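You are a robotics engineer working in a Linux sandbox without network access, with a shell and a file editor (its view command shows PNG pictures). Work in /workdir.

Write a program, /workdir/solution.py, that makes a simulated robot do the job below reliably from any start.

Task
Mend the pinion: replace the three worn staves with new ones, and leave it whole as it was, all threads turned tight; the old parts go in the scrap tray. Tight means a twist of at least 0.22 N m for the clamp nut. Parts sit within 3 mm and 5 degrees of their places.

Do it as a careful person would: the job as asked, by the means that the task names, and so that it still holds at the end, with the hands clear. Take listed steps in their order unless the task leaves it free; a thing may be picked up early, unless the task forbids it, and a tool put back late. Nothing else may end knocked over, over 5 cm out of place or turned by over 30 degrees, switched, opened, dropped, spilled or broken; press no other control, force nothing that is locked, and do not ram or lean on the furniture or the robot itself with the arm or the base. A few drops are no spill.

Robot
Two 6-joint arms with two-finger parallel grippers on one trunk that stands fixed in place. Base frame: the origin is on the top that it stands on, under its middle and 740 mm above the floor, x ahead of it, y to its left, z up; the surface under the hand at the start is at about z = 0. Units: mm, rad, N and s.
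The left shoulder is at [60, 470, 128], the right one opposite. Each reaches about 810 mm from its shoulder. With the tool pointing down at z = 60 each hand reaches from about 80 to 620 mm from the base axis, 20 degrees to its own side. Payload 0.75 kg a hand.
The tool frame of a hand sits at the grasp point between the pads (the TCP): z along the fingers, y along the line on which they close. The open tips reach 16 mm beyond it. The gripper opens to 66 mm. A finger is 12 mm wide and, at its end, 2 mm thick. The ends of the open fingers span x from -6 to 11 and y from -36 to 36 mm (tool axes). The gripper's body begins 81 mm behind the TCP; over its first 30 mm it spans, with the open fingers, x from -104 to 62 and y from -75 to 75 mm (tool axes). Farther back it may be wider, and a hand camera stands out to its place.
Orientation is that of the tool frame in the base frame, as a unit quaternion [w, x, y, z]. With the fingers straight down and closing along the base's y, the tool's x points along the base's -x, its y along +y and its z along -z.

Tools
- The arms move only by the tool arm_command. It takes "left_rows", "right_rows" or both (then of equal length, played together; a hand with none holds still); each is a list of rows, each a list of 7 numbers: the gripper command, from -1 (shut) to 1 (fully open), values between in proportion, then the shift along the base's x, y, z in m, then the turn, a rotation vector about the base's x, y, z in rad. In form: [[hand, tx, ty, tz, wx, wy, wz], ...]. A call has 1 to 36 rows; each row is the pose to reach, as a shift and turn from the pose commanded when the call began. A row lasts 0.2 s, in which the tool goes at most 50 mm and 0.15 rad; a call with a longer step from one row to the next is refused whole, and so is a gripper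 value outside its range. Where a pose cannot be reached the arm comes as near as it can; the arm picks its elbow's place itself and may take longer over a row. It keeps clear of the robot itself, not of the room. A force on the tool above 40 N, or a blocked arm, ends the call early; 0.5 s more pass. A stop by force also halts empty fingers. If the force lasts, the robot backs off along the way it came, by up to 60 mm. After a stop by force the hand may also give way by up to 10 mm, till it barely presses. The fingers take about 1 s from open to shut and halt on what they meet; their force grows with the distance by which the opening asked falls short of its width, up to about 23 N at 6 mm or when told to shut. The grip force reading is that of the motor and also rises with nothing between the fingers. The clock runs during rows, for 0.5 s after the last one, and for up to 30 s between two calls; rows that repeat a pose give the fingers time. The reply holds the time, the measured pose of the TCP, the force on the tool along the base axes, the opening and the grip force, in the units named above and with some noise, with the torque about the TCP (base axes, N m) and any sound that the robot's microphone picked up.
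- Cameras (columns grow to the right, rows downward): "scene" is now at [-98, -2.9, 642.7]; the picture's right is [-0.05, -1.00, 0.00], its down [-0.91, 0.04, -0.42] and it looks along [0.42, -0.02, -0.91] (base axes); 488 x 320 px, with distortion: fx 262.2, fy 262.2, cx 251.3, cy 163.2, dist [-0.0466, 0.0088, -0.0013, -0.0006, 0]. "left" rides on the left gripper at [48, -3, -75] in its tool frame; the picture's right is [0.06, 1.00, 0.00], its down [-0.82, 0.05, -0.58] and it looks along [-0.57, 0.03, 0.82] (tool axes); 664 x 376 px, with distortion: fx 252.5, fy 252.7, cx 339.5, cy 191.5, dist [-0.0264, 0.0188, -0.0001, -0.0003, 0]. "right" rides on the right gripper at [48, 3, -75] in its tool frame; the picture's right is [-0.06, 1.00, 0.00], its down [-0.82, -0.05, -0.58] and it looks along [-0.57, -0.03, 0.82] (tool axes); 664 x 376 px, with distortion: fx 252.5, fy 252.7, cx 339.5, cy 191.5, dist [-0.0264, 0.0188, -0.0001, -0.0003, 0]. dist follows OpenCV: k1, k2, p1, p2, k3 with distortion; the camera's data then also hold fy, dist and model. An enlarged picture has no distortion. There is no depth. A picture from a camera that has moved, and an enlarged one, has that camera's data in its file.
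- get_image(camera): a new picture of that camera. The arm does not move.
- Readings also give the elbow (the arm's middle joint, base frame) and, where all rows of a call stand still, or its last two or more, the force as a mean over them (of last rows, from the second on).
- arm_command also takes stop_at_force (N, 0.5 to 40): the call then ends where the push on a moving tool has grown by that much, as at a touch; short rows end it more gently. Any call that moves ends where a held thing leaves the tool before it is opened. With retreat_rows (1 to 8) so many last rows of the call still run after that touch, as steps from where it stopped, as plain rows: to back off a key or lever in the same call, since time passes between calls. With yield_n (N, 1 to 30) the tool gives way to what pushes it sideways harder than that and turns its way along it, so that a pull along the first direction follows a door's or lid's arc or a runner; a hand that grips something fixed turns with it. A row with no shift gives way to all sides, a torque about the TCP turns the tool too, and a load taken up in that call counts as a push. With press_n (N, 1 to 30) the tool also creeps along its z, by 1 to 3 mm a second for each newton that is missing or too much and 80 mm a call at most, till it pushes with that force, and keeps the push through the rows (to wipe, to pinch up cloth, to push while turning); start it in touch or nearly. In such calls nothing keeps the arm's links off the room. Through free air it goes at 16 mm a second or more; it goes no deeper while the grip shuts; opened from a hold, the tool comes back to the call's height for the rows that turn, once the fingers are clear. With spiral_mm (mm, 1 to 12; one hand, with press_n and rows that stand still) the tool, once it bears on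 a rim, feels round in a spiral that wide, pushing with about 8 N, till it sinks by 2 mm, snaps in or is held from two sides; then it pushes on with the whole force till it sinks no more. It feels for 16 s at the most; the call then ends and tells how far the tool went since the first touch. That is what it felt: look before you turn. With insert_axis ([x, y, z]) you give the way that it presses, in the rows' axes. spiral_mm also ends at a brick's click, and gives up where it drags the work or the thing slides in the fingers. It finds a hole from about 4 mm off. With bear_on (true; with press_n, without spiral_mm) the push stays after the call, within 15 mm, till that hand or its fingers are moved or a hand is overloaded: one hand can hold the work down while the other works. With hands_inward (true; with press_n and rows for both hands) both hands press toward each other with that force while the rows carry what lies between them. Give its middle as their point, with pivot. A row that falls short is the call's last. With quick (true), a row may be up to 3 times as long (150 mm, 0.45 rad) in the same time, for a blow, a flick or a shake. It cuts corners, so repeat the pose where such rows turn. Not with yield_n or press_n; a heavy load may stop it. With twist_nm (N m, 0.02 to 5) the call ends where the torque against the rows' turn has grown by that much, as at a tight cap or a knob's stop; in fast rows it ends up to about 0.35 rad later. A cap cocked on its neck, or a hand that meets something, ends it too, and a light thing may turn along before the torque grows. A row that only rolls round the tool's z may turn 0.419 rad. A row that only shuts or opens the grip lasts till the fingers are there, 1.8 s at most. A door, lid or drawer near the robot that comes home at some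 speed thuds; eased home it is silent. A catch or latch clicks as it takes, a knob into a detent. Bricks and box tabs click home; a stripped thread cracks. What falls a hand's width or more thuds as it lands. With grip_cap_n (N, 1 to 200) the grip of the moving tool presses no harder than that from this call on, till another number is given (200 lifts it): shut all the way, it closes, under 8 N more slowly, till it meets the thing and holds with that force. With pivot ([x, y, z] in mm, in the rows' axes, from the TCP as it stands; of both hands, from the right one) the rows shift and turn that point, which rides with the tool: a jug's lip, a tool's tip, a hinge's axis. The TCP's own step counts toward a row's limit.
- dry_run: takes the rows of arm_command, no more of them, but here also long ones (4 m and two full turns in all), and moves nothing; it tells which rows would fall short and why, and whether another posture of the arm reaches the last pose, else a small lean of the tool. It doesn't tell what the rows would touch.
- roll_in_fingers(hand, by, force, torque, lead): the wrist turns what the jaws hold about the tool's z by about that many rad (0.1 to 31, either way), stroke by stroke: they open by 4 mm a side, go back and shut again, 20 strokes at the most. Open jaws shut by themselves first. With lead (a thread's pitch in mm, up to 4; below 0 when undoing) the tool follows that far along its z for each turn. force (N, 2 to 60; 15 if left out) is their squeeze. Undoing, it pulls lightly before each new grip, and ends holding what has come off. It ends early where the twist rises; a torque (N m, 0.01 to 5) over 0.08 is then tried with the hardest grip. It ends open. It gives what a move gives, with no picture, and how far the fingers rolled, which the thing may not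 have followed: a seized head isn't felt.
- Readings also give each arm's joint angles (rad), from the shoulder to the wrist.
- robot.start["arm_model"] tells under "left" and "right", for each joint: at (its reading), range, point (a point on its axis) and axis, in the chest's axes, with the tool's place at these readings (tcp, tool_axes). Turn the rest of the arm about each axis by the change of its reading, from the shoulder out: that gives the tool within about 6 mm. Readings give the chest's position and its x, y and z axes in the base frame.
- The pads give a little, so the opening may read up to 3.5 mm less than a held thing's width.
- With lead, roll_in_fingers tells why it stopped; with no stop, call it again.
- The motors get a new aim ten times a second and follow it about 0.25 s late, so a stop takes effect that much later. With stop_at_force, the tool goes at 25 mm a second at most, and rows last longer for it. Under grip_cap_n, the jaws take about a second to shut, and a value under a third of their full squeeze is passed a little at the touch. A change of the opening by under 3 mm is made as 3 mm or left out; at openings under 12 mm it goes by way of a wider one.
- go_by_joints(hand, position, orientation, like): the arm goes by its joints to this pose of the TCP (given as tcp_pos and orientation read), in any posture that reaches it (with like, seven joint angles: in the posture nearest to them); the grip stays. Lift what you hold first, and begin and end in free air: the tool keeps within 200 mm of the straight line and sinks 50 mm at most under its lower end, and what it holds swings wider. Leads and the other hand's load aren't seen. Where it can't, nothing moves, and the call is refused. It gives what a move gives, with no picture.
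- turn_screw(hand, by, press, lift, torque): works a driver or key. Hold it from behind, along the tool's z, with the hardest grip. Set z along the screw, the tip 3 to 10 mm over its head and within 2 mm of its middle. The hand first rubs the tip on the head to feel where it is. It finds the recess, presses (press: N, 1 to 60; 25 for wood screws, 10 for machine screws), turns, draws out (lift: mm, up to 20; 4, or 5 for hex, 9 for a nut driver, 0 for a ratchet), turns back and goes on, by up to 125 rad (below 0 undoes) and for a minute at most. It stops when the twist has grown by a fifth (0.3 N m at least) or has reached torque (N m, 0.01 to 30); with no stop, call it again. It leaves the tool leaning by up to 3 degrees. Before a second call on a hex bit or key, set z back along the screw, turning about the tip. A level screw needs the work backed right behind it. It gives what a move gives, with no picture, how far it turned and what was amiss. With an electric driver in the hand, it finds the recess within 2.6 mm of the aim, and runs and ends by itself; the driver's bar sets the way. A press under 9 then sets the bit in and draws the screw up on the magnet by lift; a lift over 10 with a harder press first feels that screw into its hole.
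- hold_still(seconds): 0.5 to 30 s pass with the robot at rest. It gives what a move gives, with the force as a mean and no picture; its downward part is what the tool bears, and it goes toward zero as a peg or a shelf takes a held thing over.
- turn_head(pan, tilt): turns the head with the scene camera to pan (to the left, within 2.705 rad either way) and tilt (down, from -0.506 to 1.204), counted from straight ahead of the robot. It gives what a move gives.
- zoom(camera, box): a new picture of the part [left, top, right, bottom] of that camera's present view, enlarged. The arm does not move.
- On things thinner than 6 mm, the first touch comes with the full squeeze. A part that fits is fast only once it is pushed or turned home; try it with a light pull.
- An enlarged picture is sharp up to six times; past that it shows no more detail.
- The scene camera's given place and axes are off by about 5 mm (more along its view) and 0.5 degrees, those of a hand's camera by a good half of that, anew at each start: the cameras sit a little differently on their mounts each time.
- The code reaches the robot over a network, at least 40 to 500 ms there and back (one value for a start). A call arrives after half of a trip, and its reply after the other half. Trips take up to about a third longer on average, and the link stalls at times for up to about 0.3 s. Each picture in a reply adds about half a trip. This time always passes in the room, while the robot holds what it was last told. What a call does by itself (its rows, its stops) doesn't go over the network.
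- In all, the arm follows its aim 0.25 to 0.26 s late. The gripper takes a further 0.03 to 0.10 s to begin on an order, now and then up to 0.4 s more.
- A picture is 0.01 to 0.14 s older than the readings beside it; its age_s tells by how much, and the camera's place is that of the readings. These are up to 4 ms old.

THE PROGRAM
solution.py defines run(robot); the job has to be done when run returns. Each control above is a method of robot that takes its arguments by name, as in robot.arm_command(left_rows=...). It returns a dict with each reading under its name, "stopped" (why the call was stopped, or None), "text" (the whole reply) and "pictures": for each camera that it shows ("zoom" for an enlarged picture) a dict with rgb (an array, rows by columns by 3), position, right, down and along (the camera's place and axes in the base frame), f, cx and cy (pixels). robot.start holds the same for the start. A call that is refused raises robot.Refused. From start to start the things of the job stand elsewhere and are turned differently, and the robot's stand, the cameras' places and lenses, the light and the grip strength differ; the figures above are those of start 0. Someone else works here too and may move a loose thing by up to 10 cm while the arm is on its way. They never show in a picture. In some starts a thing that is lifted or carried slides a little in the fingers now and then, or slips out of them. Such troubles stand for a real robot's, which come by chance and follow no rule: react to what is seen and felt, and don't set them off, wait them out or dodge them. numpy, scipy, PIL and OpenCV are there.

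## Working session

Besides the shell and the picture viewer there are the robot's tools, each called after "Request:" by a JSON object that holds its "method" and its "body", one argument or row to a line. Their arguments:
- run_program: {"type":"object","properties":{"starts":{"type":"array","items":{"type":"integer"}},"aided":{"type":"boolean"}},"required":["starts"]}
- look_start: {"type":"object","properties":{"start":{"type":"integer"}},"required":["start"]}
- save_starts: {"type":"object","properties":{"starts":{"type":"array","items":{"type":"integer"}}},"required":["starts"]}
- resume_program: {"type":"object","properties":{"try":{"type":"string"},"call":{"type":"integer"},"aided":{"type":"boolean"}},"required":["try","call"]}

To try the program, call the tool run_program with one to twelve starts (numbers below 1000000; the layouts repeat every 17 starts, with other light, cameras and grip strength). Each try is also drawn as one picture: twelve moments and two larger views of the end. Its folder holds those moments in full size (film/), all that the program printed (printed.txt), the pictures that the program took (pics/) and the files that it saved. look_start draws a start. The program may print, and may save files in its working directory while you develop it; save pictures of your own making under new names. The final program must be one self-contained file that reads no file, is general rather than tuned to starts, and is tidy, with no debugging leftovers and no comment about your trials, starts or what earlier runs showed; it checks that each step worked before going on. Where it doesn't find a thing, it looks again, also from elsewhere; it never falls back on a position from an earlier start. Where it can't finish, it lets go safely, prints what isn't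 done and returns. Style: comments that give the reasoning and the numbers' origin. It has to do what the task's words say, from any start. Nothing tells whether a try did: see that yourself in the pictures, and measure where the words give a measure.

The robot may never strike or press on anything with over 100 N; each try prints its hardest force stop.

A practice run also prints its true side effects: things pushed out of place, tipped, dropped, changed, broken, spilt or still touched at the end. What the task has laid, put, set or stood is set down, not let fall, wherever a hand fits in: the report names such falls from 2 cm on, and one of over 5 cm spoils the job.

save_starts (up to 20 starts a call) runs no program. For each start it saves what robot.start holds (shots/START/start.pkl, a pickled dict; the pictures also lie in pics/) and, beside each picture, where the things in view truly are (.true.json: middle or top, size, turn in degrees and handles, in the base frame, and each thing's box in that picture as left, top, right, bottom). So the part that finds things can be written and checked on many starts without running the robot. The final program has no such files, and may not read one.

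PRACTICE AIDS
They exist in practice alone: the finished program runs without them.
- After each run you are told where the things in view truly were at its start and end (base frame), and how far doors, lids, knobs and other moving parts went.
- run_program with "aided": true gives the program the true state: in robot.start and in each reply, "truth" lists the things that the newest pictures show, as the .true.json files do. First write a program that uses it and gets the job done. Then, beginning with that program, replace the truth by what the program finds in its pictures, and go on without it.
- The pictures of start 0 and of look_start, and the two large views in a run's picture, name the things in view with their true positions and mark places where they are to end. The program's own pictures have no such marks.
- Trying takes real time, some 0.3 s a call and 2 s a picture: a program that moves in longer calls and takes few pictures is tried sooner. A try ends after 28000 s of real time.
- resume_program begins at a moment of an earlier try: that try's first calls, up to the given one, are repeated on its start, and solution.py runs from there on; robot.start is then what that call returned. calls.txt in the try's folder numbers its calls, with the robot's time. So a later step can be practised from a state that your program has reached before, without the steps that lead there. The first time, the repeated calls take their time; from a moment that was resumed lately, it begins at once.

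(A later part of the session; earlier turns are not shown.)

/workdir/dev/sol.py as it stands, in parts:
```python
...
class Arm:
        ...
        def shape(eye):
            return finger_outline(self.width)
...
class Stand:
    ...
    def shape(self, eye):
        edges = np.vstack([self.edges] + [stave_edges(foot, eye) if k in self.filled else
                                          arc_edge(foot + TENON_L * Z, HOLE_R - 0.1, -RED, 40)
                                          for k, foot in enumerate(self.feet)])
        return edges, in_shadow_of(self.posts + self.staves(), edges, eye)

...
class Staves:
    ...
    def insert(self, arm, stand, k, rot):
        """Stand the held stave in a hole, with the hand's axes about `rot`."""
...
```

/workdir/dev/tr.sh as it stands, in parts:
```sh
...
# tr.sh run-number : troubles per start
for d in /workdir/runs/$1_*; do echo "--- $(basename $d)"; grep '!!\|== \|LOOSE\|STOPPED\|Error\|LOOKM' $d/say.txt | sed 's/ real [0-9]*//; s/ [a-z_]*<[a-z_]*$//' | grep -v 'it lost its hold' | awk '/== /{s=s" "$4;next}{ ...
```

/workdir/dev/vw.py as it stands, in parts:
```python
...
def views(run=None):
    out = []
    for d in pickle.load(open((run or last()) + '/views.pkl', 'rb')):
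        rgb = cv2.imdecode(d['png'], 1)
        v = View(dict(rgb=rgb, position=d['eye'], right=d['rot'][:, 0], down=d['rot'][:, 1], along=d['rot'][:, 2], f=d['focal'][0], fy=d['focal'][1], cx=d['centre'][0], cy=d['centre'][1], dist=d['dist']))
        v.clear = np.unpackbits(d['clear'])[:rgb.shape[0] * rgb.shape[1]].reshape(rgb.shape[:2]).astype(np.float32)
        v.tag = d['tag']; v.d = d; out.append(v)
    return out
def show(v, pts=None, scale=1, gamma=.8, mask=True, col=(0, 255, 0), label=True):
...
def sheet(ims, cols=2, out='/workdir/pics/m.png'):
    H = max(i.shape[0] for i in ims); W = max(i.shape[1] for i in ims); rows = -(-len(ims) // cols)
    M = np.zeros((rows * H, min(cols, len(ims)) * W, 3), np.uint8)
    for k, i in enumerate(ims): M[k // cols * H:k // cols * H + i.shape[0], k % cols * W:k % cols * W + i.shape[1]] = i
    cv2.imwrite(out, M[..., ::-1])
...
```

Request:
{"method": "run_program", "body": {
  "starts": [0,1,2,4,6,9,12,16]
}}

```text
start 0: the program ran to its end; ended at 899 s after 351 calls; force stops 0; side effects: lp nut was dropped, not set down; lp disc was dropped, not set down; picture: runs/045_start0/film.png
truly, at the start (base frame, mm): pale stave middle [298.0, 333.0, 54.0], turned -94.0 degrees; pale stave middle [230.0, 75.0, 76.0], turned -90.0 degrees; pale stave middle [294.0, 273.0, 54.0], turned -94.0 degrees; pale stave middle [160.0, 75.0, 76.0], turned -90.0 degrees; pale stave middle [290.0, 213.0, 54.0], turned -94.0 degrees; pale stave middle [160.0, 5.0, 76.0], turned -90.0 degrees; top disc middle [195.0, 40.0, 133.0], turned -90.0 degrees; clamp nut middle [195.0, 40.0, 165.0], turned -90.0 degrees; worn stave middle [145.0, 40.0, 76.0], turned -90.0 degrees; scrap top [234.0, -188.0, 4.0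], turned -118.0 degrees; stave rack middle [294.0, 273.0, 8.0], turned -94.0 degrees; lantern leaflet middle [459.0, -210.0, 133.0], turned -90.0 degrees; scrap tray middle [234.0, -188.0, 18.0], turned -118.0 degrees
truly, at the end (base frame, mm): pale stave middle [195.0, -10.0, 76.0], turned -90.0 degrees; pale stave middle [298.0, 333.0, 54.0], turned -94.0 degrees; pale stave middle [245.0, 40.0, 76.0], turned -90.0 degrees; pale stave middle [294.0, 273.0, 54.0], turned -94.0 degrees; pale stave middle [160.0, 75.0, 76.0], turned -90.0 degrees; pale stave middle [290.0, 213.0, 54.0], turned -94.0 degrees; pale stave middle [160.0, 5.0, 76.0], turned -90.0 degrees; top disc middle [210.0, 57.0, 169.0], turned -81.0 degrees; clamp nut middle [265.0, 100.0, 13.0], turned -88.0 degrees; worn stave middle [230.0, 5.0, 76.0], turned -90.0 degrees; worn stave middle [195.0, 90.0, 76.0], turned -90.0 degrees; worn stave middle [145.0, 40.0, 76.0], turned -90.0 degrees; scrap top [234.0, -188.0, 4.0], turned -118.0 degrees; stave rack middle [294.0, 273.0, 8.0], turned -94.0 degrees; lantern leaflet middle [459.0, -210.0, 133.0], turned -90.0 degrees; scrap tray middle [234.0, -188.0, 18.0], turned -118.0 degrees
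n NUT the hand finds no room at the nut d DISC the top disc was not found

start 1: the program ran to its end; ended at 1450 s after 581 calls; force stops 0; side effects: lp disc was dropped, not set down; lp nut was dropped, not set down; picture: runs/045_start1/film.png
truly, at the start (base frame, mm): pale stave middle [245.0, -60.0, 76.0], turned -90.0 degrees; pale stave middle [402.0, 280.0, 54.0], turned -108.0 degrees; pale stave middle [280.0, 25.0, 76.0], turned -90.0 degrees; pale stave middle [384.0, 223.0, 54.0], turned -108.0 degrees; pale stave middle [210.0, 25.0, 76.0], turned -90.0 degrees; pale stave middle [365.0, 166.0, 54.0], turned -108.0 degrees; pale stave middle [210.0, -45.0, 76.0], turned -90.0 degrees; top disc middle [245.0, -10.0, 133.0], turned -90.0 degrees; clamp nut middle [245.0, -10.0, 165.0], turned -90.0 degrees; worn stave middle [280.0, -45.0, 76.0], turned -90.0 degrees; worn stave middle [245.0, 40.0, 76.0], turned -90.0 degrees; worn stave middle [195.0, -10.0, 76.0], turned -90.0 degrees; scrap top [218.0, -265.0, 4.0], turned -106.0 degrees; scrap tray middle [218.0, -265.0, 18.0], turned -106.0 degrees; stave rack middle [384.0, 223.0, 8.0], turned -108.0 degrees; lantern leaflet middle [510.0, -273.0, 133.0], turned -101.0 degrees
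truly, at the end (base frame, mm): 
n n n NUT something is in the way of the right hand DISC the top disc was not found

start 2: the program ran to its end; ended at 1714 s after 661 calls; force stops 0; side effects: none; picture: runs/045_start2/film.png
truly, at the start (base frame, mm): pale stave middle [121.0, 337.0, 54.0], turned -83.0 degrees; pale stave middle [128.0, 277.0, 54.0], turned -83.0 degrees; pale stave middle [110.0, 75.0, 76.0], turned -90.0 degrees; pale stave middle [135.0, 217.0, 54.0], turned -83.0 degrees; pale stave middle [110.0, 5.0, 76.0], turned -90.0 degrees; top disc middle [145.0, 40.0, 133.0], turned -90.0 degrees; clamp nut middle [145.0, 40.0, 165.0], turned -90.0 degrees; worn stave middle [95.0, 40.0, 76.0], turned -90.0 degrees; scrap top [152.0, -180.0, 4.0], turned -126.0 degrees; stave rack middle [128.0, 277.0, 8.0], turned -83.0 degrees; lantern leaflet middle [401.0, -137.0, 133.0], turned -96.0 degrees
truly, at the end (base frame, mm): pale stave middle [145.0, -10.0, 76.0], turned -90.0 degrees; pale stave middle [120.0, 337.0, 54.0], turned -83.0 degrees; pale stave middle [186.0, 32.0, 77.0], turned -89.0 degrees; pale stave middle [172.0, 64.0, 77.0], turned -88.0 degrees; pale stave middle [128.0, 277.0, 54.0], turned -83.0 degrees; pale stave middle [110.0, 75.0, 76.0], turned -90.0 degrees; pale stave middle [136.0, 218.0, 54.0], turned -83.0 degrees; pale stave middle [110.0, 5.0, 76.0], turned -90.0 degrees; top disc middle [166.0, 52.0, 164.0], turned -63.0 degrees; clamp nut middle [12.0, 181.0, 13.0], turned 133.0 degrees; worn stave middle [180.0, 5.0, 76.0], turned -90.0 degrees; worn stave middle [137.0, 82.0, 77.0], turned -90.0 degrees; worn stave middle [95.0, 40.0, 76.0], turned -90.0 degrees; scrap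 top [152.0, -180.0, 4.0], turned -126.0 degrees; lantern leaflet middle [401.0, -137.0, 133.0], turned -96.0 degrees; stave rack middle [128.0, 277.0, 8.0], turned -83.0 degrees
n n n n n n d DISC the top disc was not found

start 4: the program ran to its end; ended at 1133 s after 471 calls; force stops 0; side effects: none; picture: runs/045_start4/film.png
truly, at the start (base frame, mm): pale stave middle [245.0, -10.0, 76.0], turned -90.0 degrees; pale stave middle [375.0, 271.0, 54.0], turned -59.0 degrees; pale stave middle [280.0, 75.0, 76.0], turned -90.0 degrees; pale stave middle [407.0, 220.0, 54.0], turned -59.0 degrees; pale stave middle [210.0, 75.0, 76.0], turned -90.0 degrees; pale stave middle [438.0, 168.0, 54.0], turned -59.0 degrees; pale stave middle [210.0, 5.0, 76.0], turned -90.0 degrees; top disc middle [245.0, 40.0, 133.0], turned -90.0 degrees; clamp nut middle [245.0, 40.0, 165.0], turned -90.0 degrees; worn stave middle [280.0, 5.0, 76.0], turned -90.0 degrees; worn stave middle [245.0, 90.0, 76.0], turned -90.0 degrees; worn stave middle [195.0, 40.0, 76.0], turned -90.0 degrees; scrap top [289.0, -172.0, 4.0], turned -59.0 degrees; scrap tray middle [289.0, -172.0, 18.0], turned -59.0 degrees; stave rack middle [407.0, 220.0, 8.0], turned -59.0 degrees; lantern leaflet middle [536.0, -228.0, 133.0], turned -100.0 degrees
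truly, at the end (base frame, mm): pale stave middle [251.0, -13.0, 77.0], turned -89.0 degrees; pale stave middle [375.0, 271.0, 54.0], turned -59.0 degrees; pale stave middle [295.0, 40.0, 76.0], turned -90.0 degrees; pale stave middle [280.0, 75.0, 76.0], turned -90.0 degrees; pale stave middle [407.0, 220.0, 54.0], turned -59.0 degrees; pale stave middle [224.0, 28.0, 51.0], turned -174.0 degrees; pale stave middle [438.0, 168.0, 54.0], turned -59.0 degrees; pale stave middle [204.0, -8.0, 77.0], turned -89.0 degrees; top disc middle [94.0, 252.0, 20.0], turned 113.0 degrees; clamp nut middle [83.0, 311.0, 13.0], turned -86.0 degrees; worn stave middle [280.0, 5.0, 76.0], turned -90.0 degrees; worn stave middle [252.0, 83.0, 77.0], turned -92.0 degrees; worn stave middle [195.0, 40.0, 76.0], turned -90.0 degrees; scrap top [289.0, -172.0, 4.0], turned -59.0 degrees; lantern leaflet middle [536.0, -228.0, 133.0], turned -100.0 degrees; scrap tray middle [289.0, -172.0, 18.0], turned -59.0 degrees
n NUT something is in the way of the left hand DISC the top disc was not found

start 6: the program ran to its end; ended at 1217 s after 415 calls; force stops 0; side effects: none; picture: runs/045_start6/film.png
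truly, at the start (base frame, mm): pale stave middle [114.0, 330.0, 54.0], turned -68.0 degrees; pale stave middle [230.0, 75.0, 76.0], turned -90.0 degrees; pale stave middle [137.0, 274.0, 54.0], turned -68.0 degrees; pale stave middle [160.0, 75.0, 76.0], turned -90.0 degrees; pale stave middle [160.0, 219.0, 54.0], turned -68.0 degrees; pale stave middle [160.0, 5.0, 76.0], turned -90.0 degrees; top disc middle [195.0, 40.0, 133.0], turned -90.0 degrees; clamp nut middle [195.0, 40.0, 165.0], turned -90.0 degrees; worn stave middle [230.0, 5.0, 76.0], turned -90.0 degrees; worn stave middle [145.0, 40.0, 76.0], turned -90.0 degrees; scrap top [213.0, -235.0, 4.0], turned -75.0 degrees; stave rack middle [137.0, 274.0, 8.0], turned -68.0 degrees; scrap tray middle [213.0, -235.0, 18.0], turned -75.0 degrees; lantern leaflet middle [453.0, -101.0, 133.0], turned -91.0 degrees
truly, at the end (base frame, mm): pale stave middle [195.0, -10.0, 76.0], turned -90.0 degrees; pale stave middle [114.0, 330.0, 54.0], turned -68.0 degrees; pale stave middle [245.0, 40.0, 76.0], turned -90.0 degrees; pale stave middle [230.0, 75.0, 76.0], turned -90.0 degrees; pale stave middle [137.0, 274.0, 54.0], turned -68.0 degrees; pale stave middle [160.0, 75.0, 76.0], turned -90.0 degrees; pale stave middle [160.0, 219.0, 54.0], turned -68.0 degrees; pale stave middle [160.0, 4.0, 76.0], turned -90.0 degrees; top disc middle [373.0, 110.0, 20.0], turned -41.0 degrees; clamp nut middle [86.0, 15.0, 9.0], turned 114.0 degrees; worn stave middle [230.0, 5.0, 76.0], turned -90.0 degrees; worn stave middle [195.0, 90.0, 76.0], turned -90.0 degrees; worn stave middle [145.0, 40.0, 76.0], turned -90.0 degrees; scrap top [213.0, -235.0, 4.0], turned -75.0 degrees; scrap tray middle [213.0,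 -235.0, 18.0], turned -75.0 degrees; stave rack middle [137.0, 274.0, 8.0], turned -68.0 degrees
n NUT the hand finds no room at the nut d DISC the top disc was not found

start 9: the program ran to its end; ended at 554 s after 224 calls; force stops 0; side effects: none; picture: runs/045_start9/film.png
truly, at the start (base frame, mm): pale stave middle [295.0, -60.0, 76.0], turned -90.0 degrees; pale stave middle [228.0, 289.0, 54.0], turned -114.0 degrees; pale stave middle [330.0, 25.0, 76.0], turned -90.0 degrees; pale stave middle [204.0, 234.0, 54.0], turned -114.0 degrees; pale stave middle [260.0, 25.0, 76.0], turned -90.0 degrees; pale stave middle [179.0, 179.0, 54.0], turned -114.0 degrees; pale stave middle [260.0, -45.0, 76.0], turned -90.0 degrees; top disc middle [295.0, -10.0, 133.0], turned -90.0 degrees; clamp nut middle [295.0, -10.0, 165.0], turned -90.0 degrees; worn stave middle [330.0, -45.0, 76.0], turned -90.0 degrees; worn stave middle [295.0, 40.0, 76.0], turned -90.0 degrees; worn stave middle [245.0, -10.0, 76.0], turned -90.0 degrees; scrap top [257.0, -291.0, 4.0], turned -88.0 degrees; stave rack middle [204.0, 234.0, 8.0], turned -114.0 degrees; scrap tray middle [257.0, -291.0, 18.0], turned -88.0 degrees; lantern leaflet middle [582.0, -183.0, 133.0], turned -88.0 degrees
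truly, at the end (base frame, mm): pale stave middle [295.0, -60.0, 76.0], turned -90.0 degrees; pale stave middle [228.0, 289.0, 54.0], turned -114.0 degrees; pale stave middle [345.0, -10.0, 76.0], turned -90.0 degrees; pale stave middle [330.0, 25.0, 76.0], turned -90.0 degrees; pale stave middle [204.0, 234.0, 54.0], turned -114.0 degrees; pale stave middle [260.0, 25.0, 76.0], turned -90.0 degrees; pale stave middle [179.0, 179.0, 54.0], turned -114.0 degrees; pale stave middle [260.0, -45.0, 76.0], turned -90.0 degrees; top disc middle [68.0, -181.0, 19.0], turned -56.0 degrees; clamp nut middle [393.0, -153.0, 13.0], turned -78.0 degrees; worn stave middle [330.0, -45.0, 76.0], turned -90.0 degrees; worn stave middle [295.0, 40.0, 76.0], turned -90.0 degrees; worn stave middle [245.0, -10.0, 76.0], turned -90.0 degrees; scrap top [257.0, -291.0, 4.0], turned -88.0 degrees; scrap tray middle [257.0, -291.0, 18.0], turned -88.0 degrees; stave rack middle [204.0, 234.0, 8.0], turned -114.0 degrees
NUT the right arm was stopped: stopped in row 5 (right hand): the held thing left the tool; the commanded pose is now the measured one DISC the right arm was stopped: stopped in row 4 (right hand): the held thing left the tool; the commanded pose is now the measured one
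^^^^^^^^^^
  File "solution.py", line 825, in play
    raise Mishap(f'the {self.side} arm was stopped: {stopped or "it lost its hold"}')
<run_path>.Mishap: the right arm was stopped: it lost its hold

start 12: the program ran to its end; ended at 1400 s after 585 calls; force stops 0; side effects: lp nut was dropped, not set down; lp disc was dropped, not set down; picture: runs/045_start12/film.png
truly, at the start (base frame, mm): pale stave middle [295.0, -10.0, 76.0], turned -90.0 degrees; pale stave middle [224.0, 347.0, 54.0], turned -81.0 degrees; pale stave middle [330.0, 75.0, 76.0], turned -90.0 degrees; pale stave middle [233.0, 288.0, 54.0], turned -81.0 degrees; pale stave middle [260.0, 75.0, 76.0], turned -90.0 degrees; pale stave middle [242.0, 229.0, 54.0], turned -81.0 degrees; pale stave middle [260.0, 5.0, 76.0], turned -90.0 degrees; top disc middle [295.0, 40.0, 133.0], turned -90.0 degrees; clamp nut middle [295.0, 40.0, 165.0], turned -90.0 degrees; worn stave middle [330.0, 5.0, 76.0], turned -90.0 degrees; worn stave middle [295.0, 90.0, 76.0], turned -90.0 degrees; worn stave middle [245.0, 40.0, 76.0], turned -90.0 degrees; scrap top [275.0, -242.0, 4.0], turned -61.0 degrees; stave rack middle [233.0, 288.0, 8.0], turned -81.0 degrees; scrap tray middle [275.0, -242.0, 18.0], turned -61.0 degrees; lantern leaflet middle [551.0, -229.0, 133.0], turned -90.0 degrees
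truly, at the end (base frame, mm): pale stave middle [295.0, -10.0, 76.0], turned -90.0 degrees; pale stave middle [224.0, 347.0, 54.0], turned -81.0 degrees; pale stave middle [345.0, 40.0, 76.0], turned -90.0 degrees; pale stave middle [330.0, 75.0, 76.0], turned -90.0 degrees; pale stave middle [234.0, 288.0, 54.0], turned -81.0 degrees; pale stave middle [260.0, 75.0, 76.0], turned -90.0 degrees; pale stave middle [243.0, 229.0, 54.0], turned -81.0 degrees; pale stave middle [260.0, 5.0, 76.0], turned -90.0 degrees; top disc middle [128.0, 251.0, 19.0], turned -153.0 degrees; clamp nut middle [434.0, 178.0, 9.0], turned -63.0 degrees; worn stave middle [330.0, 5.0, 76.0], turned -90.0 degrees; worn stave middle [295.0, 90.0, 76.0], turned -90.0 degrees; worn stave middle [245.0, 40.0, 76.0], turned -90.0 degrees; scrap top [275.0, -242.0, 4.0], turned -61.0 degrees; stave rack middle [234.0, 288.0, 8.0], turned -81.0 degrees; scrap tray middle [275.0, -242.0, 18.0], turned -61.0 degrees
n n n n n n DISC the top disc was not found

start 16: the program ran to its end; ended at 1372 s after 521 calls; force stops 0; side effects: lp disc was dropped, not set down; lp nut was dropped, not set down; picture: runs/045_start16/film.png
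truly, at the start (base frame, mm): pale stave middle [295.0, -110.0, 76.0], turned -90.0 degrees; pale stave middle [181.0, 290.0, 54.0], turned -80.0 degrees; pale stave middle [330.0, -25.0, 76.0], turned -90.0 degrees; pale stave middle [191.0, 230.0, 54.0], turned -80.0 degrees; pale stave middle [260.0, -25.0, 76.0], turned -90.0 degrees; pale stave middle [202.0, 171.0, 54.0], turned -80.0 degrees; pale stave middle [260.0, -95.0, 76.0], turned -90.0 degrees; top disc middle [295.0, -60.0, 133.0], turned -90.0 degrees; clamp nut middle [295.0, -60.0, 165.0], turned -90.0 degrees; worn stave middle [330.0, -95.0, 76.0], turned -90.0 degrees; worn stave middle [295.0, -10.0, 76.0], turned -90.0 degrees; worn stave middle [245.0, -60.0, 76.0], turned -90.0 degrees; scrap top [227.0, -260.0, 4.0], turned -126.0 degrees; scrap tray middle [227.0, -260.0, 18.0], turned -126.0 degrees; lantern leaflet middle [545.0, -263.0, 133.0], turned -86.0 degrees; stave rack middle [191.0, 230.0, 8.0], turned -80.0 degrees
truly, at the end (base frame, mm): 
n n NUT something is in the way of the right hand DISC the top disc was not found
```

```bash
cd /workdir && for d in runs/045_*; do echo "--- $(basename $d)"; grep '!!\|OUT\|Error' $d/say.txt | sed 's/^\[\([0-9]*\) [0-9]*s\] !! /\1 /; s/ [a-z_]*<[a-z_]*$//; s/Mishap //' | cut -c1-70 | tr '\n' ';'; echo; done
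```

```text
--- 045_start0
142 SLIP nut 38 [227.  59. 228.];199 SLIP nut 100 [271. 104. 229.];227 Trouble the hand finds no room at the nut;264 SLIP disc 152 [136. 186. 227.];283 the left arm was stopped: stopped in row 8 (left hand): the held t;322 SLIP disc 12 [204.  48. 226.];347 Trouble the top disc was not found;[350 894s] OUT n NUT the hand finds no room at the nut d DISC the top ;
--- 045_start1
135 SLIP nut 108 [ 286. -107.  231.];217 regrip;233 SLIP nut 92 [294. -87. 229.];287 SLIP nut 56 [253. -65. 229.];353 SLIP nut 11 [250. -16. 226.];382 something is in the way of the right hand;395 something is in the way of the right hand;411 something is in the way of the right hand;425 something is in the way of the right hand;441 something is in the way of the right hand;457 something is in the way of the right hand;470 something is in the way of the right hand;486 something is in the way of the right hand;499 something is in the way of the right hand;513 something is in the way of the right hand;552 SLIP disc 58 [202. -49. 226.];577 Trouble the top disc was not found;[580 1445s] OUT n n n NUT something is in the way of the right hand DI;
--- 045_start12
146 SLIP nut 109 [198.  97. 228.];202 SLIP nut 71 [235.  88. 227.];271 regrip;286 SLIP nut 29 [266.  58. 228.];339 SLIP nut 49 [259.  80. 227.];403 SLIP nut 68 [326.  99. 226.];474 SLIP nut 99 [337. 129. 229.];554 SLIP disc 88 [219.  90. 224.];581 Trouble the top disc was not found;[584 1395s] OUT n n n n n n DISC the top disc was not found;
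--- 045_start16
139 SLIP nut 23 [300. -85. 228.];192 SLIP nut 16 [297. -76. 225.];266 SLIP nut 103 [ 307. -163.  228.];296 something is in the way of the right hand;311 something is in the way of the right hand;326 something is in the way of the right hand;344 something is in the way of the right hand;362 something is in the way of the right hand;379 something is in the way of the right hand;397 something is in the way of the right hand;414 something is in the way of the right hand;431 something is in the way of the right hand;447 something is in the way of the right hand;487 SLIP disc 35 [264. -77. 228.];517 Trouble the top disc was not found;[520 1367s] OUT n n NUT something is in the way of the right hand DISC;
--- 045_start2
157 SLIP nut 99 [ 78. 109. 227.];180 the fingers shut to 0 mm, not to 53;235 SLIP nut 32 [126.  64. 227.];291 SLIP nut 33 [176.  50. 228.];362 SLIP nut 39 [119.  66. 225.];424 SLIP nut 26 [129.  57. 228.];492 the left arm was stopped: stopped in row 6 (left hand): the held t;507 SLIP nut 41 [122.  72. 227.];593 SLIP disc 24 [165.  54. 227.];635 SLIP disc 14 [157.  46. 227.];657 Trouble the top disc was not found;[660 1708s] OUT n n n n n n d DISC the top disc was not found;
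--- 045_start4
143 SLIP nut 47 [242.  80. 226.];210 SLIP nut 50 [242.  83. 227.];248 something is in the way of the left hand;262 something is in the way of the left hand;277 something is in the way of the left hand;291 something is in the way of the left hand;304 something is in the way of the left hand;319 something is in the way of the left hand;333 something is in the way of the left hand;347 something is in the way of the left hand;363 something is in the way of the left hand;377 something is in the way of the left hand;392 the left arm was stopped: stopped in row 5 (left hand): the held t;442 SLIP disc 38 [218.  63. 223.];467 Trouble the top disc was not found;[470 1128s] OUT n NUT something is in the way of the left hand DISC th;
--- 045_start6
146 SLIP nut 61 [144.  73. 227.];222 SLIP nut 24 [172.  52. 231.];299 Trouble the hand finds no room at the nut;337 SLIP disc 185 [295. 189. 228.];381 SLIP disc 92 [265.  92. 229.];411 Trouble the top disc was not found;[414 1211s] OUT n NUT the hand finds no room at the nut d DISC the top;
--- 045_start9
146 the right arm was stopped: stopped in row 5 (right hand): the held;147 the right arm was stopped: it lost its hold;165 the right arm was stopped: stopped in row 11 (right hand): the hel;223 the right arm was stopped: stopped in row 4 (right hand): the held;[223 552s] OUT NUT the right arm was stopped: stopped in row 5 (right ;224 the right arm was stopped: it lost its hold;
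```

```bash
cd /workdir && python3 - <<'EOF'
import sys; sys.path.insert(0,'dev')
from vw import *
ims=[]
for r,c in (('0',227),('1',382),('16',296),('4',248),('6',299)):
    V=[v for v in views('runs/045_start'+r) if v.tag=='see_nut' and v.d['call']<=c]
    ims.append(show(V[-1], V[-1].d['pts'], .62))
for r,c in (('0',322),('1',552),('12',554),('16',487),('2',635),('4',442),('6',381)):
    V=[v for v in views('runs/045_start'+r) if v.tag=='dropped']
    ims.append(show(V[-1], None, 412/V[-1].rgb.shape[1], mask=False))
sheet(ims,3)
EOF
for x in 1:382 16:296 4:248; do grep -B8 -m1 'something is in' runs/045_start${x%:*}/say.txt | grep 'FIT\|GRIP\|lower\|glide\|place' | tail -4 | cut -c1-150; echo; done
```

```text
[376 951s] FIT see_nut<find_nut [ 275.16 -115.95   11.34] moved [ 0.18 -0.06 -0.  ] [  0.49  -0.9  140.93] share 0.74 n 247
[376 951s] GRIP pick_up<take_nut right [ 274.36 -117.08   20.17] side -129.39 lean 29.17 room 1.55
[381 965s]   r.place (4) come_down pos [ 274.9 -117.5   49.2] lag [ 0.1 -0.1  0.4] w 65.90 tz 0.04 
[382 968s] !! Mishap something is in the way of the right hand lower<_g

[289 740s] FIT see_nut<find_nut [ 304.54 -165.86   11.37] moved [-0.64 -0.65  0.19] [  0.57  -1.   147.5 ] share 0.78 n 255
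[289 740s] GRIP pick_up<take_nut right [ 303.21 -168.12   19.52] side 57.16 lean -29.24 room 3.21
[295 760s]   r.place (4) come_down pos [ 303.  -166.7   47.8] lag [-0.2  0.6  0.1] w 65.90 tz 0.05 
[296 763s] !! Mishap something is in the way of the right hand lower<_g

[243 599s] GRIP pick_up<take_nut left None
[243 599s] GRIP pick_up<take_nut left [246.09  61.72 159.13] side 108.29 lean 12.14 room -0.28
[247 610s]   l.place (3) come_down pos [245.5  61.7 188. ] lag [-0.1  0.1  0.3] w 16.20 tz -0.01 
[248 612s] !! Mishap something is in the way of the left hand lower<_g
```

View /workdir/pics/m.png

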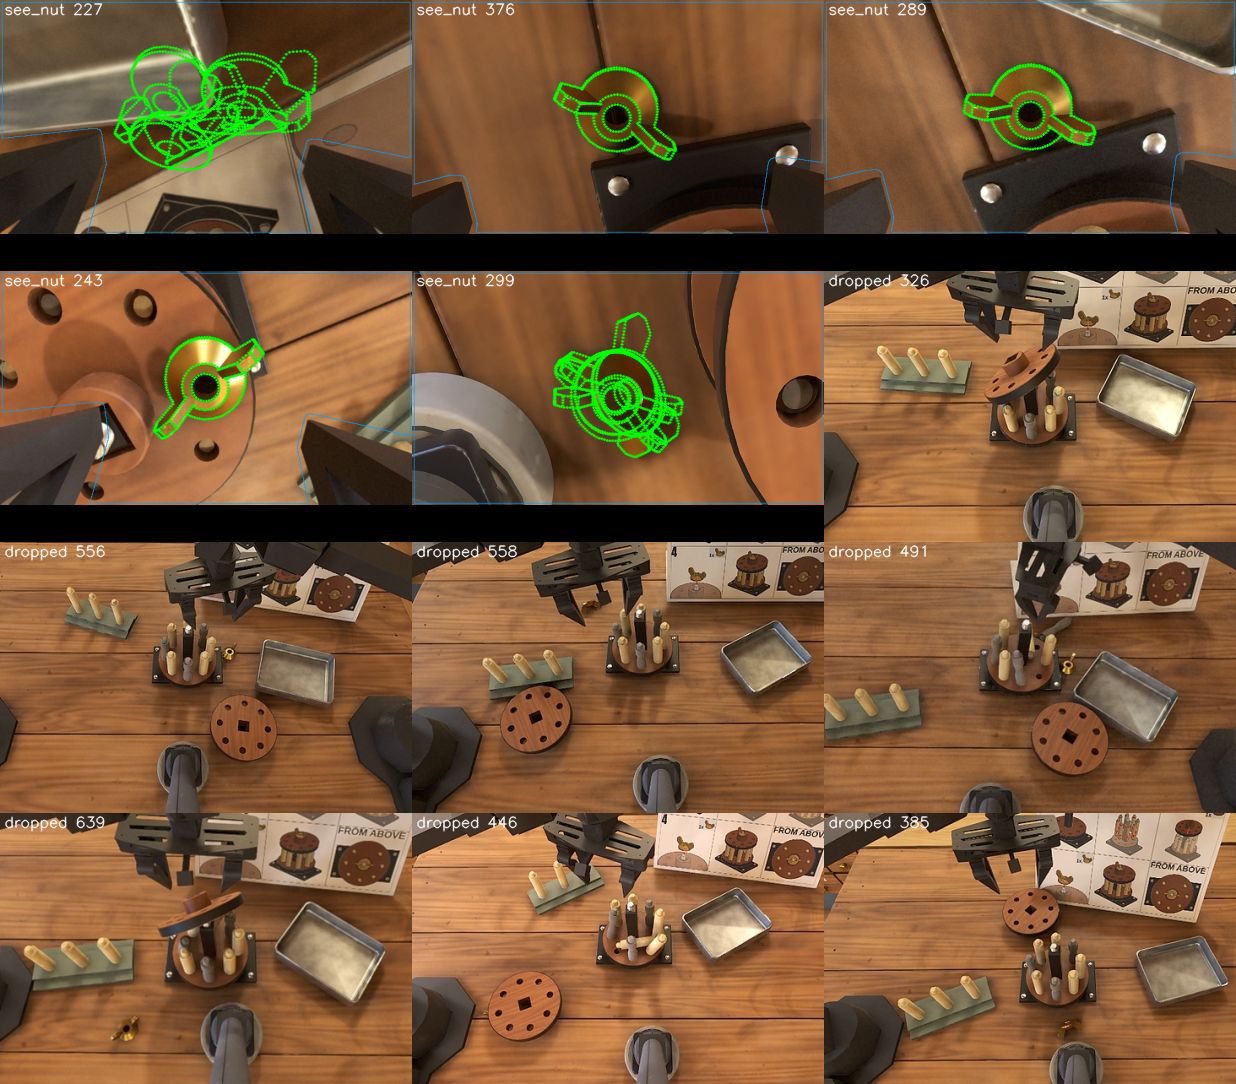

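```bash
cd /workdir && wc -l dev/src/*.py && awk 'length > 120 {print FILENAME": "FNR": "length}' dev/src/*.py && cat dev/src/50_clamp.py
```

```text
    97 dev/src/00_head.py
   353 dev/src/10_view.py
   135 dev/src/20_parts.py
    63 dev/src/25_room.py
   421 dev/src/30_arm.py
   234 dev/src/40_bench.py
   308 dev/src/50_clamp.py
   423 dev/src/60_staves.py
    66 dev/src/70_job.py
  2100 total
dev/src/10_view.py: 263: 121
dev/src/20_parts.py: 8: 122
dev/src/20_parts.py: 33: 121
dev/src/20_parts.py: 103: 121
dev/src/25_room.py: 50: 122
dev/src/30_arm.py: 38: 121
dev/src/30_arm.py: 98: 122
dev/src/30_arm.py: 102: 121
dev/src/30_arm.py: 309: 125
dev/src/40_bench.py: 57: 121
dev/src/40_bench.py: 99: 124
dev/src/40_bench.py: 130: 122
dev/src/40_bench.py: 156: 122
dev/src/40_bench.py: 200: 121
dev/src/50_clamp.py: 124: 129
dev/src/50_clamp.py: 140: 123
dev/src/60_staves.py: 42: 123
dev/src/60_staves.py: 112: 121
dev/src/60_staves.py: 257: 128


# ---------------------------------------------------------------------------------------------------------------
# The nut and the top disc

# A way to hold a part: the point gripped and the hand's possible bearings, both in the part's frame; where that point
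# then lies in the tool frame; the opening to come with, the one read with the part, and how far that may be off.
Hold = namedtuple('Hold', 'point sides at opening width slack', defaults=[3.0])
BY_TIPS = Hold(17 * Z, (-np.pi / 2, np.pi / 2), np.array([0.7, 0, 4]), WIDEST, 53.0)
BY_TIPS_LYING = BY_TIPS._replace(point=15 * Z, at=np.array([PAD_X, 0, 12]))     # they lie only 7 mm over the bench
BY_WINGS = [Hold(np.array([x, 0, 18]), (0, np.pi), np.array([PAD_X, 0, 11]), 16.0, 3.3, 1.6) for x in (-20, 20)]
BY_RIM = Hold(1.5 * Z, np.array([-0.6, 0, 0.6, 2.54, np.pi, 3.74]), PADS, WIDEST, 36.5)
ANYHOW = Hold(9 * Z, np.arange(-2, 3) * 0.25 + [[0], [np.pi]], np.array([PAD_X, 0, TIP_Z]), 46.0, 22.0, 19.0)
BY_HUB = Hold(28 * Z, np.arange(24) * np.pi / 12, PADS, WIDEST, 41.2)
NUT_LOOSE_Z = 162.0                     # where the nut's base rests on the stud before the thread takes
# The grip on the wings' tips slips at 0.3 N m, and creeps even under less. So on its thread the nut is turned by the
# fingers standing as a fork astride its cone: they meet the wings' faces 0.95 rad from crosswise.
FORK, FORK_PLAY = 34.0, 0.95
FORK_OVER = np.array([0.7, 0.0, 25.0])              # the nut's base in the tool frame then
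STROKE = 1.9                            # the wrist turns this far either side of its middle bearing
TIGHT = 0.45                            # N m; twice what is asked, as the wrist's friction blurs readings by 0.1


def next_from(begin, angle, way):
    """The first bearing from `begin` on, going that way round, which equals `angle` but for half turns."""
    return begin + way * ((way * (angle - begin)) % np.pi)


class Clamp:
    """Takes the nut and the top disc off and puts them back, with the arm that is nearer."""

    def __init__(self, bench):
        self.bench = bench
        self.arm = bench.nearest(bench.centre)
        self.side = bench.facing(self.arm, bench.centre)        # strokes of the wrist lie evenly about this bearing
        self.nut = bench.centre + NUT_Z * Z         # where each was last seen or put
        self.disc = bench.centre + DISC_Z * Z
        self.wings = self.nut_home = self.disc_home = None

    # Finding

    def on_pinion(self, place):
        return gap(place, self.bench.centre) < 15 and place[2] > SEAT_Z

    def see_nut(self, place, skew=0.0):
        """The nut's Fit if it is near that place: upright, cocked, lying on its rim and wing tips, or upside down."""
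        arm, middle, best = self.arm, place + 12 * Z, None
        if not self.bench.in_sight(arm, middle):
            return None
        view = self.bench.look_down(arm, middle, self.bench.facing(arm, place) + skew, 130, 2)
        for tilt, doubt in ((0.0, 0.01), (0.0, 0.15), (2.13, 0.1), (2.55, 0.25), (3.0, 0.25)):
            fit = locate(view, about(nut_shape, 12 * Z), middle, turn(tilt * X), [3, 3, 3, doubt, doubt, 0.1], 22,
                         np.radians(np.arange(0, 360 if tilt else 180, 10)))
            under, fit.pos = fit.pos - 12 * Z, fit.pos - 12 * fit.rot[:, 2]
            if fit.share > SEEN - 0.06 and is_brass(view, fit.pos, fit.rot) and (not best or fit.count > best.count):
                best, self.nut, self.wings = fit, under, yaw_of(fit.rot)
                self.bench.note('nut', self.nut)
                if fit.share > 0.65 and doubt < 0.1:
                    break
        return best

    def spot_nut(self, place):
        """The same for a nut up to 120 mm from the place, which is first sought by its colour from farther off."""
        arm, bench = self.arm, self.bench
        if bench.in_sight(arm, place + 12 * Z):
            view = bench.look_down(arm, place + 12 * Z, bench.facing(arm, place), 285)
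            if 'leaflet' in bench.things:       # it has a picture of the nut
                view.hide(bench.things['leaflet'])
            plan = Plan(view, place, (120, 120), place[2] + 12, 3.0)
            score, spot, _ = plan.match(plan.brass(), nut_stamp, 50, [0])[0]
            if score > 0.3:
                return self.see_nut(spot - 12 * Z) or self.see_nut(spot - 12 * Z, 1.3)
        return None

    def find_nut(self):
        bench = self.bench
        if fit := self.see_nut(self.nut):
            return fit
        for places in (bench.likely_places('nut', self.nut, Plan.brass, nut_stamp, 50, 10),
                       [bench.centre + (DISC_Z + DISC_THICK) * Z, *bench.nooks()]):
            for place in places:
                if fit := self.spot_nut(place):
                    return fit
        raise Trouble('the nut was not found')

    def see_disc(self, place):
        """The top disc's Fit if it is near that place, with x toward its blind hole."""
        if not self.bench.in_sight(self.arm, place + DISC_THICK * Z):
            return None
        for side in self.bench.facing(self.arm, place) + np.array([0, 0.8, -0.8]):
            view = self.bench.look_down(self.arm, place + DISC_THICK * Z, side, 190)
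            fit = locate(view, bare_disc_shape, place, LEVEL, [3, 3, 4, 0.05, 0.05, 0.1], 25,
                         np.radians(np.arange(0, 90, 5)))
            if fit.share < SEEN:
                return None
            if len(blind := blind_holes(view, fit.pos, fit.rot)) == 1:
                self.disc, fit.rot = fit.pos, fit.rot @ turn(blind[0] * np.pi / 4 * Z)
                self.bench.note('disc', fit.pos, fit.rot)
                return fit
        raise Trouble("the top disc's way round could not be told")

    def find_disc(self):
        """It may also have dropped onto the pinion, and stuck on the tenons or the arbor."""
        for places in (self.bench.likely_places('disc', self.disc, Plan.dark_spots, holes_stamp, 68, DISC_THICK),
                       [self.bench.centre + (DISC_Z + rise) * Z for rise in (5, 20, 35)]):
            for place in places:
                if fit := self.see_disc(place):
                    return fit
        raise Trouble('the top disc was not found')

    # Gripping

    def come_down(self, pos, rot, opening=WIDEST):
        self.arm.opening = opening
        self.arm.travel(pos + 30 * way_out(rot), rot, CLEAR_Z)
        self.arm.place(pos + 28 * way_out(rot), rot)
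        self.arm.lower(pos, rot)

    def pick_up(self, name, pos, rot, holds, sides=()):
        """Take a part by the first hold that has room, in line with it if possible, and near to these bearings."""
        arm, sides = self.arm, np.array([self.bench.facing(self.arm, pos), *sides])
        points = self.bench.obstacles(name, 'pinion' if self.on_pinion(pos) else None)
        for hold in holds:
            leaning = [(lean, rot @ hand_axes(side, lean)) for side in np.ravel(hold.sides) for lean in np.arange(-31, 32) * 0.1]
            grips = [(12 * abs(lean) + 0.5 * np.abs(wrap(yaw_of(axes) - sides)).max(),
                      with_point_at(pos + rot @ hold.point, axes, hold.at))
                     for lean, axes in leaning if tilt_of(-axes[:, 2]) < SLANT + 0.05]
            if grip := arm.best_of(grips, Room(points, hold.opening, hold.width), 8):
                self.come_down(*grip, hold.opening)
                arm.seize(pos, rot, hold.width, hold.slack)
                del self.bench.things[name]
                arm.lift(20, 2.5)
                return True
        return False

    def take_nut(self, fit):
        """If no proper hold has room, the fingers shut across its cone as it comes, which will do for moving it."""
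        tilt, cone = tilt_of(fit.rot[:, 2]), at_height(fit.pos + 7 * fit.rot[:, 2], self.nut[2])
        holds = [BY_TIPS, *BY_WINGS] if tilt < 1 else [BY_TIPS_LYING] + [BY_RIM] * int(tilt > 2.5)
        if not (self.pick_up('nut', fit.pos, fit.rot, holds) or self.pick_up('nut', cone, turn(self.wings * Z), [ANYHOW])):
            raise Trouble('the hand finds no room at the nut')

    def take_disc(self, fit):
        """The turn that it needs to go home is shared out between the hand's bearings here and over the pinion."""
        at_home = self.side + yaw_of(fit.rot) - yaw_of(self.disc_home[1])
        if not self.pick_up('disc', fit.pos, fit.rot, [BY_HUB], [at_home]):
            raise Trouble('the hand finds no room at the top disc')
        if self.on_pinion(fit.pos):
            self.arm.lift(CLEAR_Z - self.arm.pos[2], 5)

    def in_line(self, hold):
        """Whether the hand has its part by this hold, and straight enough to put it on the pinion."""
        arm = self.arm
        return abs(arm.width - hold.width) < 3 and tilt_of(-arm.held[1][:, 2]) < 0.08 and arm.mishaps < 2

    # The thread. A `way` of 1 undoes the nut, one of -1 does it up.

    def stand_fork(self, way):
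        """Stand the fingers across the wings, with 0.55 rad of the play left; gives the angle of the stroke."""
        arm = self.arm
        side = next_from(self.side - way * (STROKE + 0.1), self.wings + way * (FORK_PLAY - 0.55), way)
        pos, rot = with_point_at(self.nut, hand_axes(side), FORK_OVER)
        if np.linalg.norm(arm.pos - pos) > 10:
            self.come_down(pos, rot)
        else:
            arm.roll(side - self.side - wrap(yaw_of(arm.target()[1]) - self.side))
            if np.linalg.norm(arm.pos - pos) > 1.8:
                arm.place(pos, rot, 1.2)
        arm.fingers(FORK)
        return self.side + way * STROKE - side

    def end_stroke(self, stroke):
        """Open the fork, and reckon where its stroke has left the nut."""
        turned = stroke - np.sign(stroke) * 0.55
        self.wings, self.nut = self.wings + turned, self.nut + turned / (2 * np.pi) * PITCH * Z
        self.arm.fingers(WIDEST)

    def spin(self, way, height):
        """Run the nut along its thread till it has passed that height. The limit on the twist is only a guard."""
        while way * (height - self.nut[2]) > 0:
            stroke = self.stand_fork(way)
            self.arm.roll(stroke, twist_nm=TIGHT if way < 0 else 2 * TIGHT)
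            self.end_stroke(stroke)

    def grip_nut(self, begin, way):
        """Grip the wings' tips, at the hand's first bearing from `begin` on that suits them; gives that bearing."""
        side = next_from(begin, self.wings + np.pi / 2, way)
        self.come_down(*with_point_at(self.nut + BY_TIPS.point, hand_axes(side), BY_TIPS.at))
        self.arm.seize(self.nut, turn(self.wings * Z), BY_TIPS.width)
        return side

    def comes_along(self, side, way):
        """Turn the held nut to the stroke's end and pull with some 12 N; if its thread holds, let go of it."""
        arm = self.arm
        arm.twist(self.side + way * STROKE - side, self.nut)
        before = arm.pos[2]
        arm.lift(5.5 + arm.lag()[2], 2.0)
        if arm.pos[2] - before > 3:
            return True
        arm.lift(arm.lag()[2], 2.0)
        arm.fingers(WIDEST)
        return False

    def nut_off(self):
        """Bring the nut to a free place on the bench, from the stud or from wherever else it is."""
        arm, bench = self.arm, self.bench
        if not arm.held and self.on_pinion(self.find_nut().pos):
            self.nut_home = self.nut_home or self.nut[2]
            self.spin(1, self.nut_home + 8)         # the thread ends some 10 mm up
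        spots = bench.free_spots(arm, 35, [ring(spot, 95) for spot in bench.free_spots(arm, DISC_R)[:1]])
        for _ in range(8):
            if arm.held:
                self.nut = bench.set_down(arm, spots)
                bench.note('nut', self.nut)
                return
            if not self.on_pinion((fit := self.find_nut()).pos):
                self.take_nut(fit)
            elif self.comes_along(self.grip_nut(self.side - STROKE, 1), 1):
                arm.lift(25)
        raise Trouble('the nut does not come off')

    def onto_stud(self):
        """Set the held nut on the stud and press lightly; gives the hand's bearing."""
        arm, side = self.arm, self.side + np.pi - STROKE
        stud, rot = self.disc_home[0] - DISC_Z * Z, hand_axes(side)
        arm.travel(*arm.holding_at(stud + (STUD_Z + 22) * Z, rot), LOADED_Z)
        arm.see_held(arm.look(arm.pos - 10 * Z, 2.0), nut_shape)
        arm.place(*arm.holding_at(stud + (STUD_Z + 8) * Z, rot), 0.7, arm.held[0], 6)
        self.nut = stud + NUT_LOOSE_Z * Z
        arm.glide(*arm.holding_at(self.nut - 3 * Z, rot), 2)
        arm.jiggle(1.0)                 # the stud's tip centres the nut
        return side

    def nut_on(self):
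        """Start the nut on the stud, and run it down to within a turn and a half of its seat."""
        arm = self.arm
        if not arm.held and not self.on_pinion((fit := self.find_nut()).pos):
            self.take_nut(fit)
        if arm.held and not self.in_line(BY_TIPS):
            self.nut_off()
            raise Mishap('the nut had to be set down for a better grip')
        if arm.held or self.nut[2] > self.nut_home + 8:
            if self.comes_along(self.onto_stud() if arm.held else self.grip_nut(self.side + STROKE, -1), -1):
                raise Mishap('the thread did not take')
            self.find_nut()
        self.spin(-1, self.nut_home + 2.5)

    def tighten(self):
        arm = self.arm
        self.find_nut()
        for _ in range(8):
            stroke = self.stand_fork(-1)
            # The first steps only take up the play, so they tell the wrist's own friction.
            friction, twist, turned = np.mean([arm.creep(-0.06) for _ in range(4)]), 0.0, -0.24
            while turned > stroke:
                step = -0.08 if twist < 0.17 else -0.025        # on its seat the twist grows by up to 9 N m a rad
                twist, turned = arm.creep(step) - friction, turned + step
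                if twist > TIGHT:
                    arm.roll(0.4)
                    arm.fingers(WIDEST)
                    if self.find_nut().pos[2] > self.nut_home + 2.5:
                        raise Trouble('the nut is tight before it is home')
                    return
            self.end_stroke(turned)
        raise Trouble('the nut does not get tight')

    # The disc

    def disc_off(self):
        """Bring the top disc to a free place on the bench."""
        arm, bench = self.arm, self.bench
        spots = bench.free_spots(arm, DISC_R)
        if not arm.held:
            fit = self.find_disc()
            self.disc_home = self.disc_home or (fit.pos, turn(yaw_of(fit.rot) * Z))
            self.take_disc(fit)
        self.disc = bench.set_down(arm, spots)
        bench.note('disc', self.disc)

    def disc_on(self):
        arm, (home, axes) = self.arm, self.disc_home

        def over(height):
            return with_point_at(home + height * Z, axes @ arm.held[1].T, arm.held[0])
        if not arm.held:
            self.take_disc(self.find_disc())
        if not self.in_line(BY_HUB) or abs(wrap(yaw_of(over(0)[1]) - self.side)) > STROKE:
            self.disc_off()
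            raise Mishap('the top disc had to be set down for a better grip')
        arm.travel(*arm.within_reach(*over(STUD_Z + 22 - DISC_Z)), LOADED_Z)
        self.disc = home
        arm.see_held(arm.look(), bare_disc_shape)
        # The square hole has 6 mm of room about the stud, so the disc is lined up once more just above the arbor.
        arm.place(*over(STUD_Z + 10 - DISC_Z), 1.5, arm.held[0])
        arm.place(*over(44), 0.7, arm.held[0], 6)
        # First the arbor's taper and then the tenons' chamfers lead it, each over some 2.5 mm sideways.
        for height in (28, 14, 4, -4):
            arm.glide(*over(height), 2.5)
            if arm.lag()[2] > 3.5 - min(height, 0):
                arm.jiggle()
            if arm.lag()[2] > 4.5 - min(height, 0):
                raise Mishap('the top disc does not go down')
        arm.ease()
        arm.fingers(WIDEST)
        arm.lift(40)
        fit = self.see_disc(home)
        if not fit or abs(fit.pos[2] - home[2]) > 2.5 or np.linalg.norm(rotvec(fit.rot @ axes.T)) > 0.05:
            raise Mishap('the top disc does not sit as it did')
```

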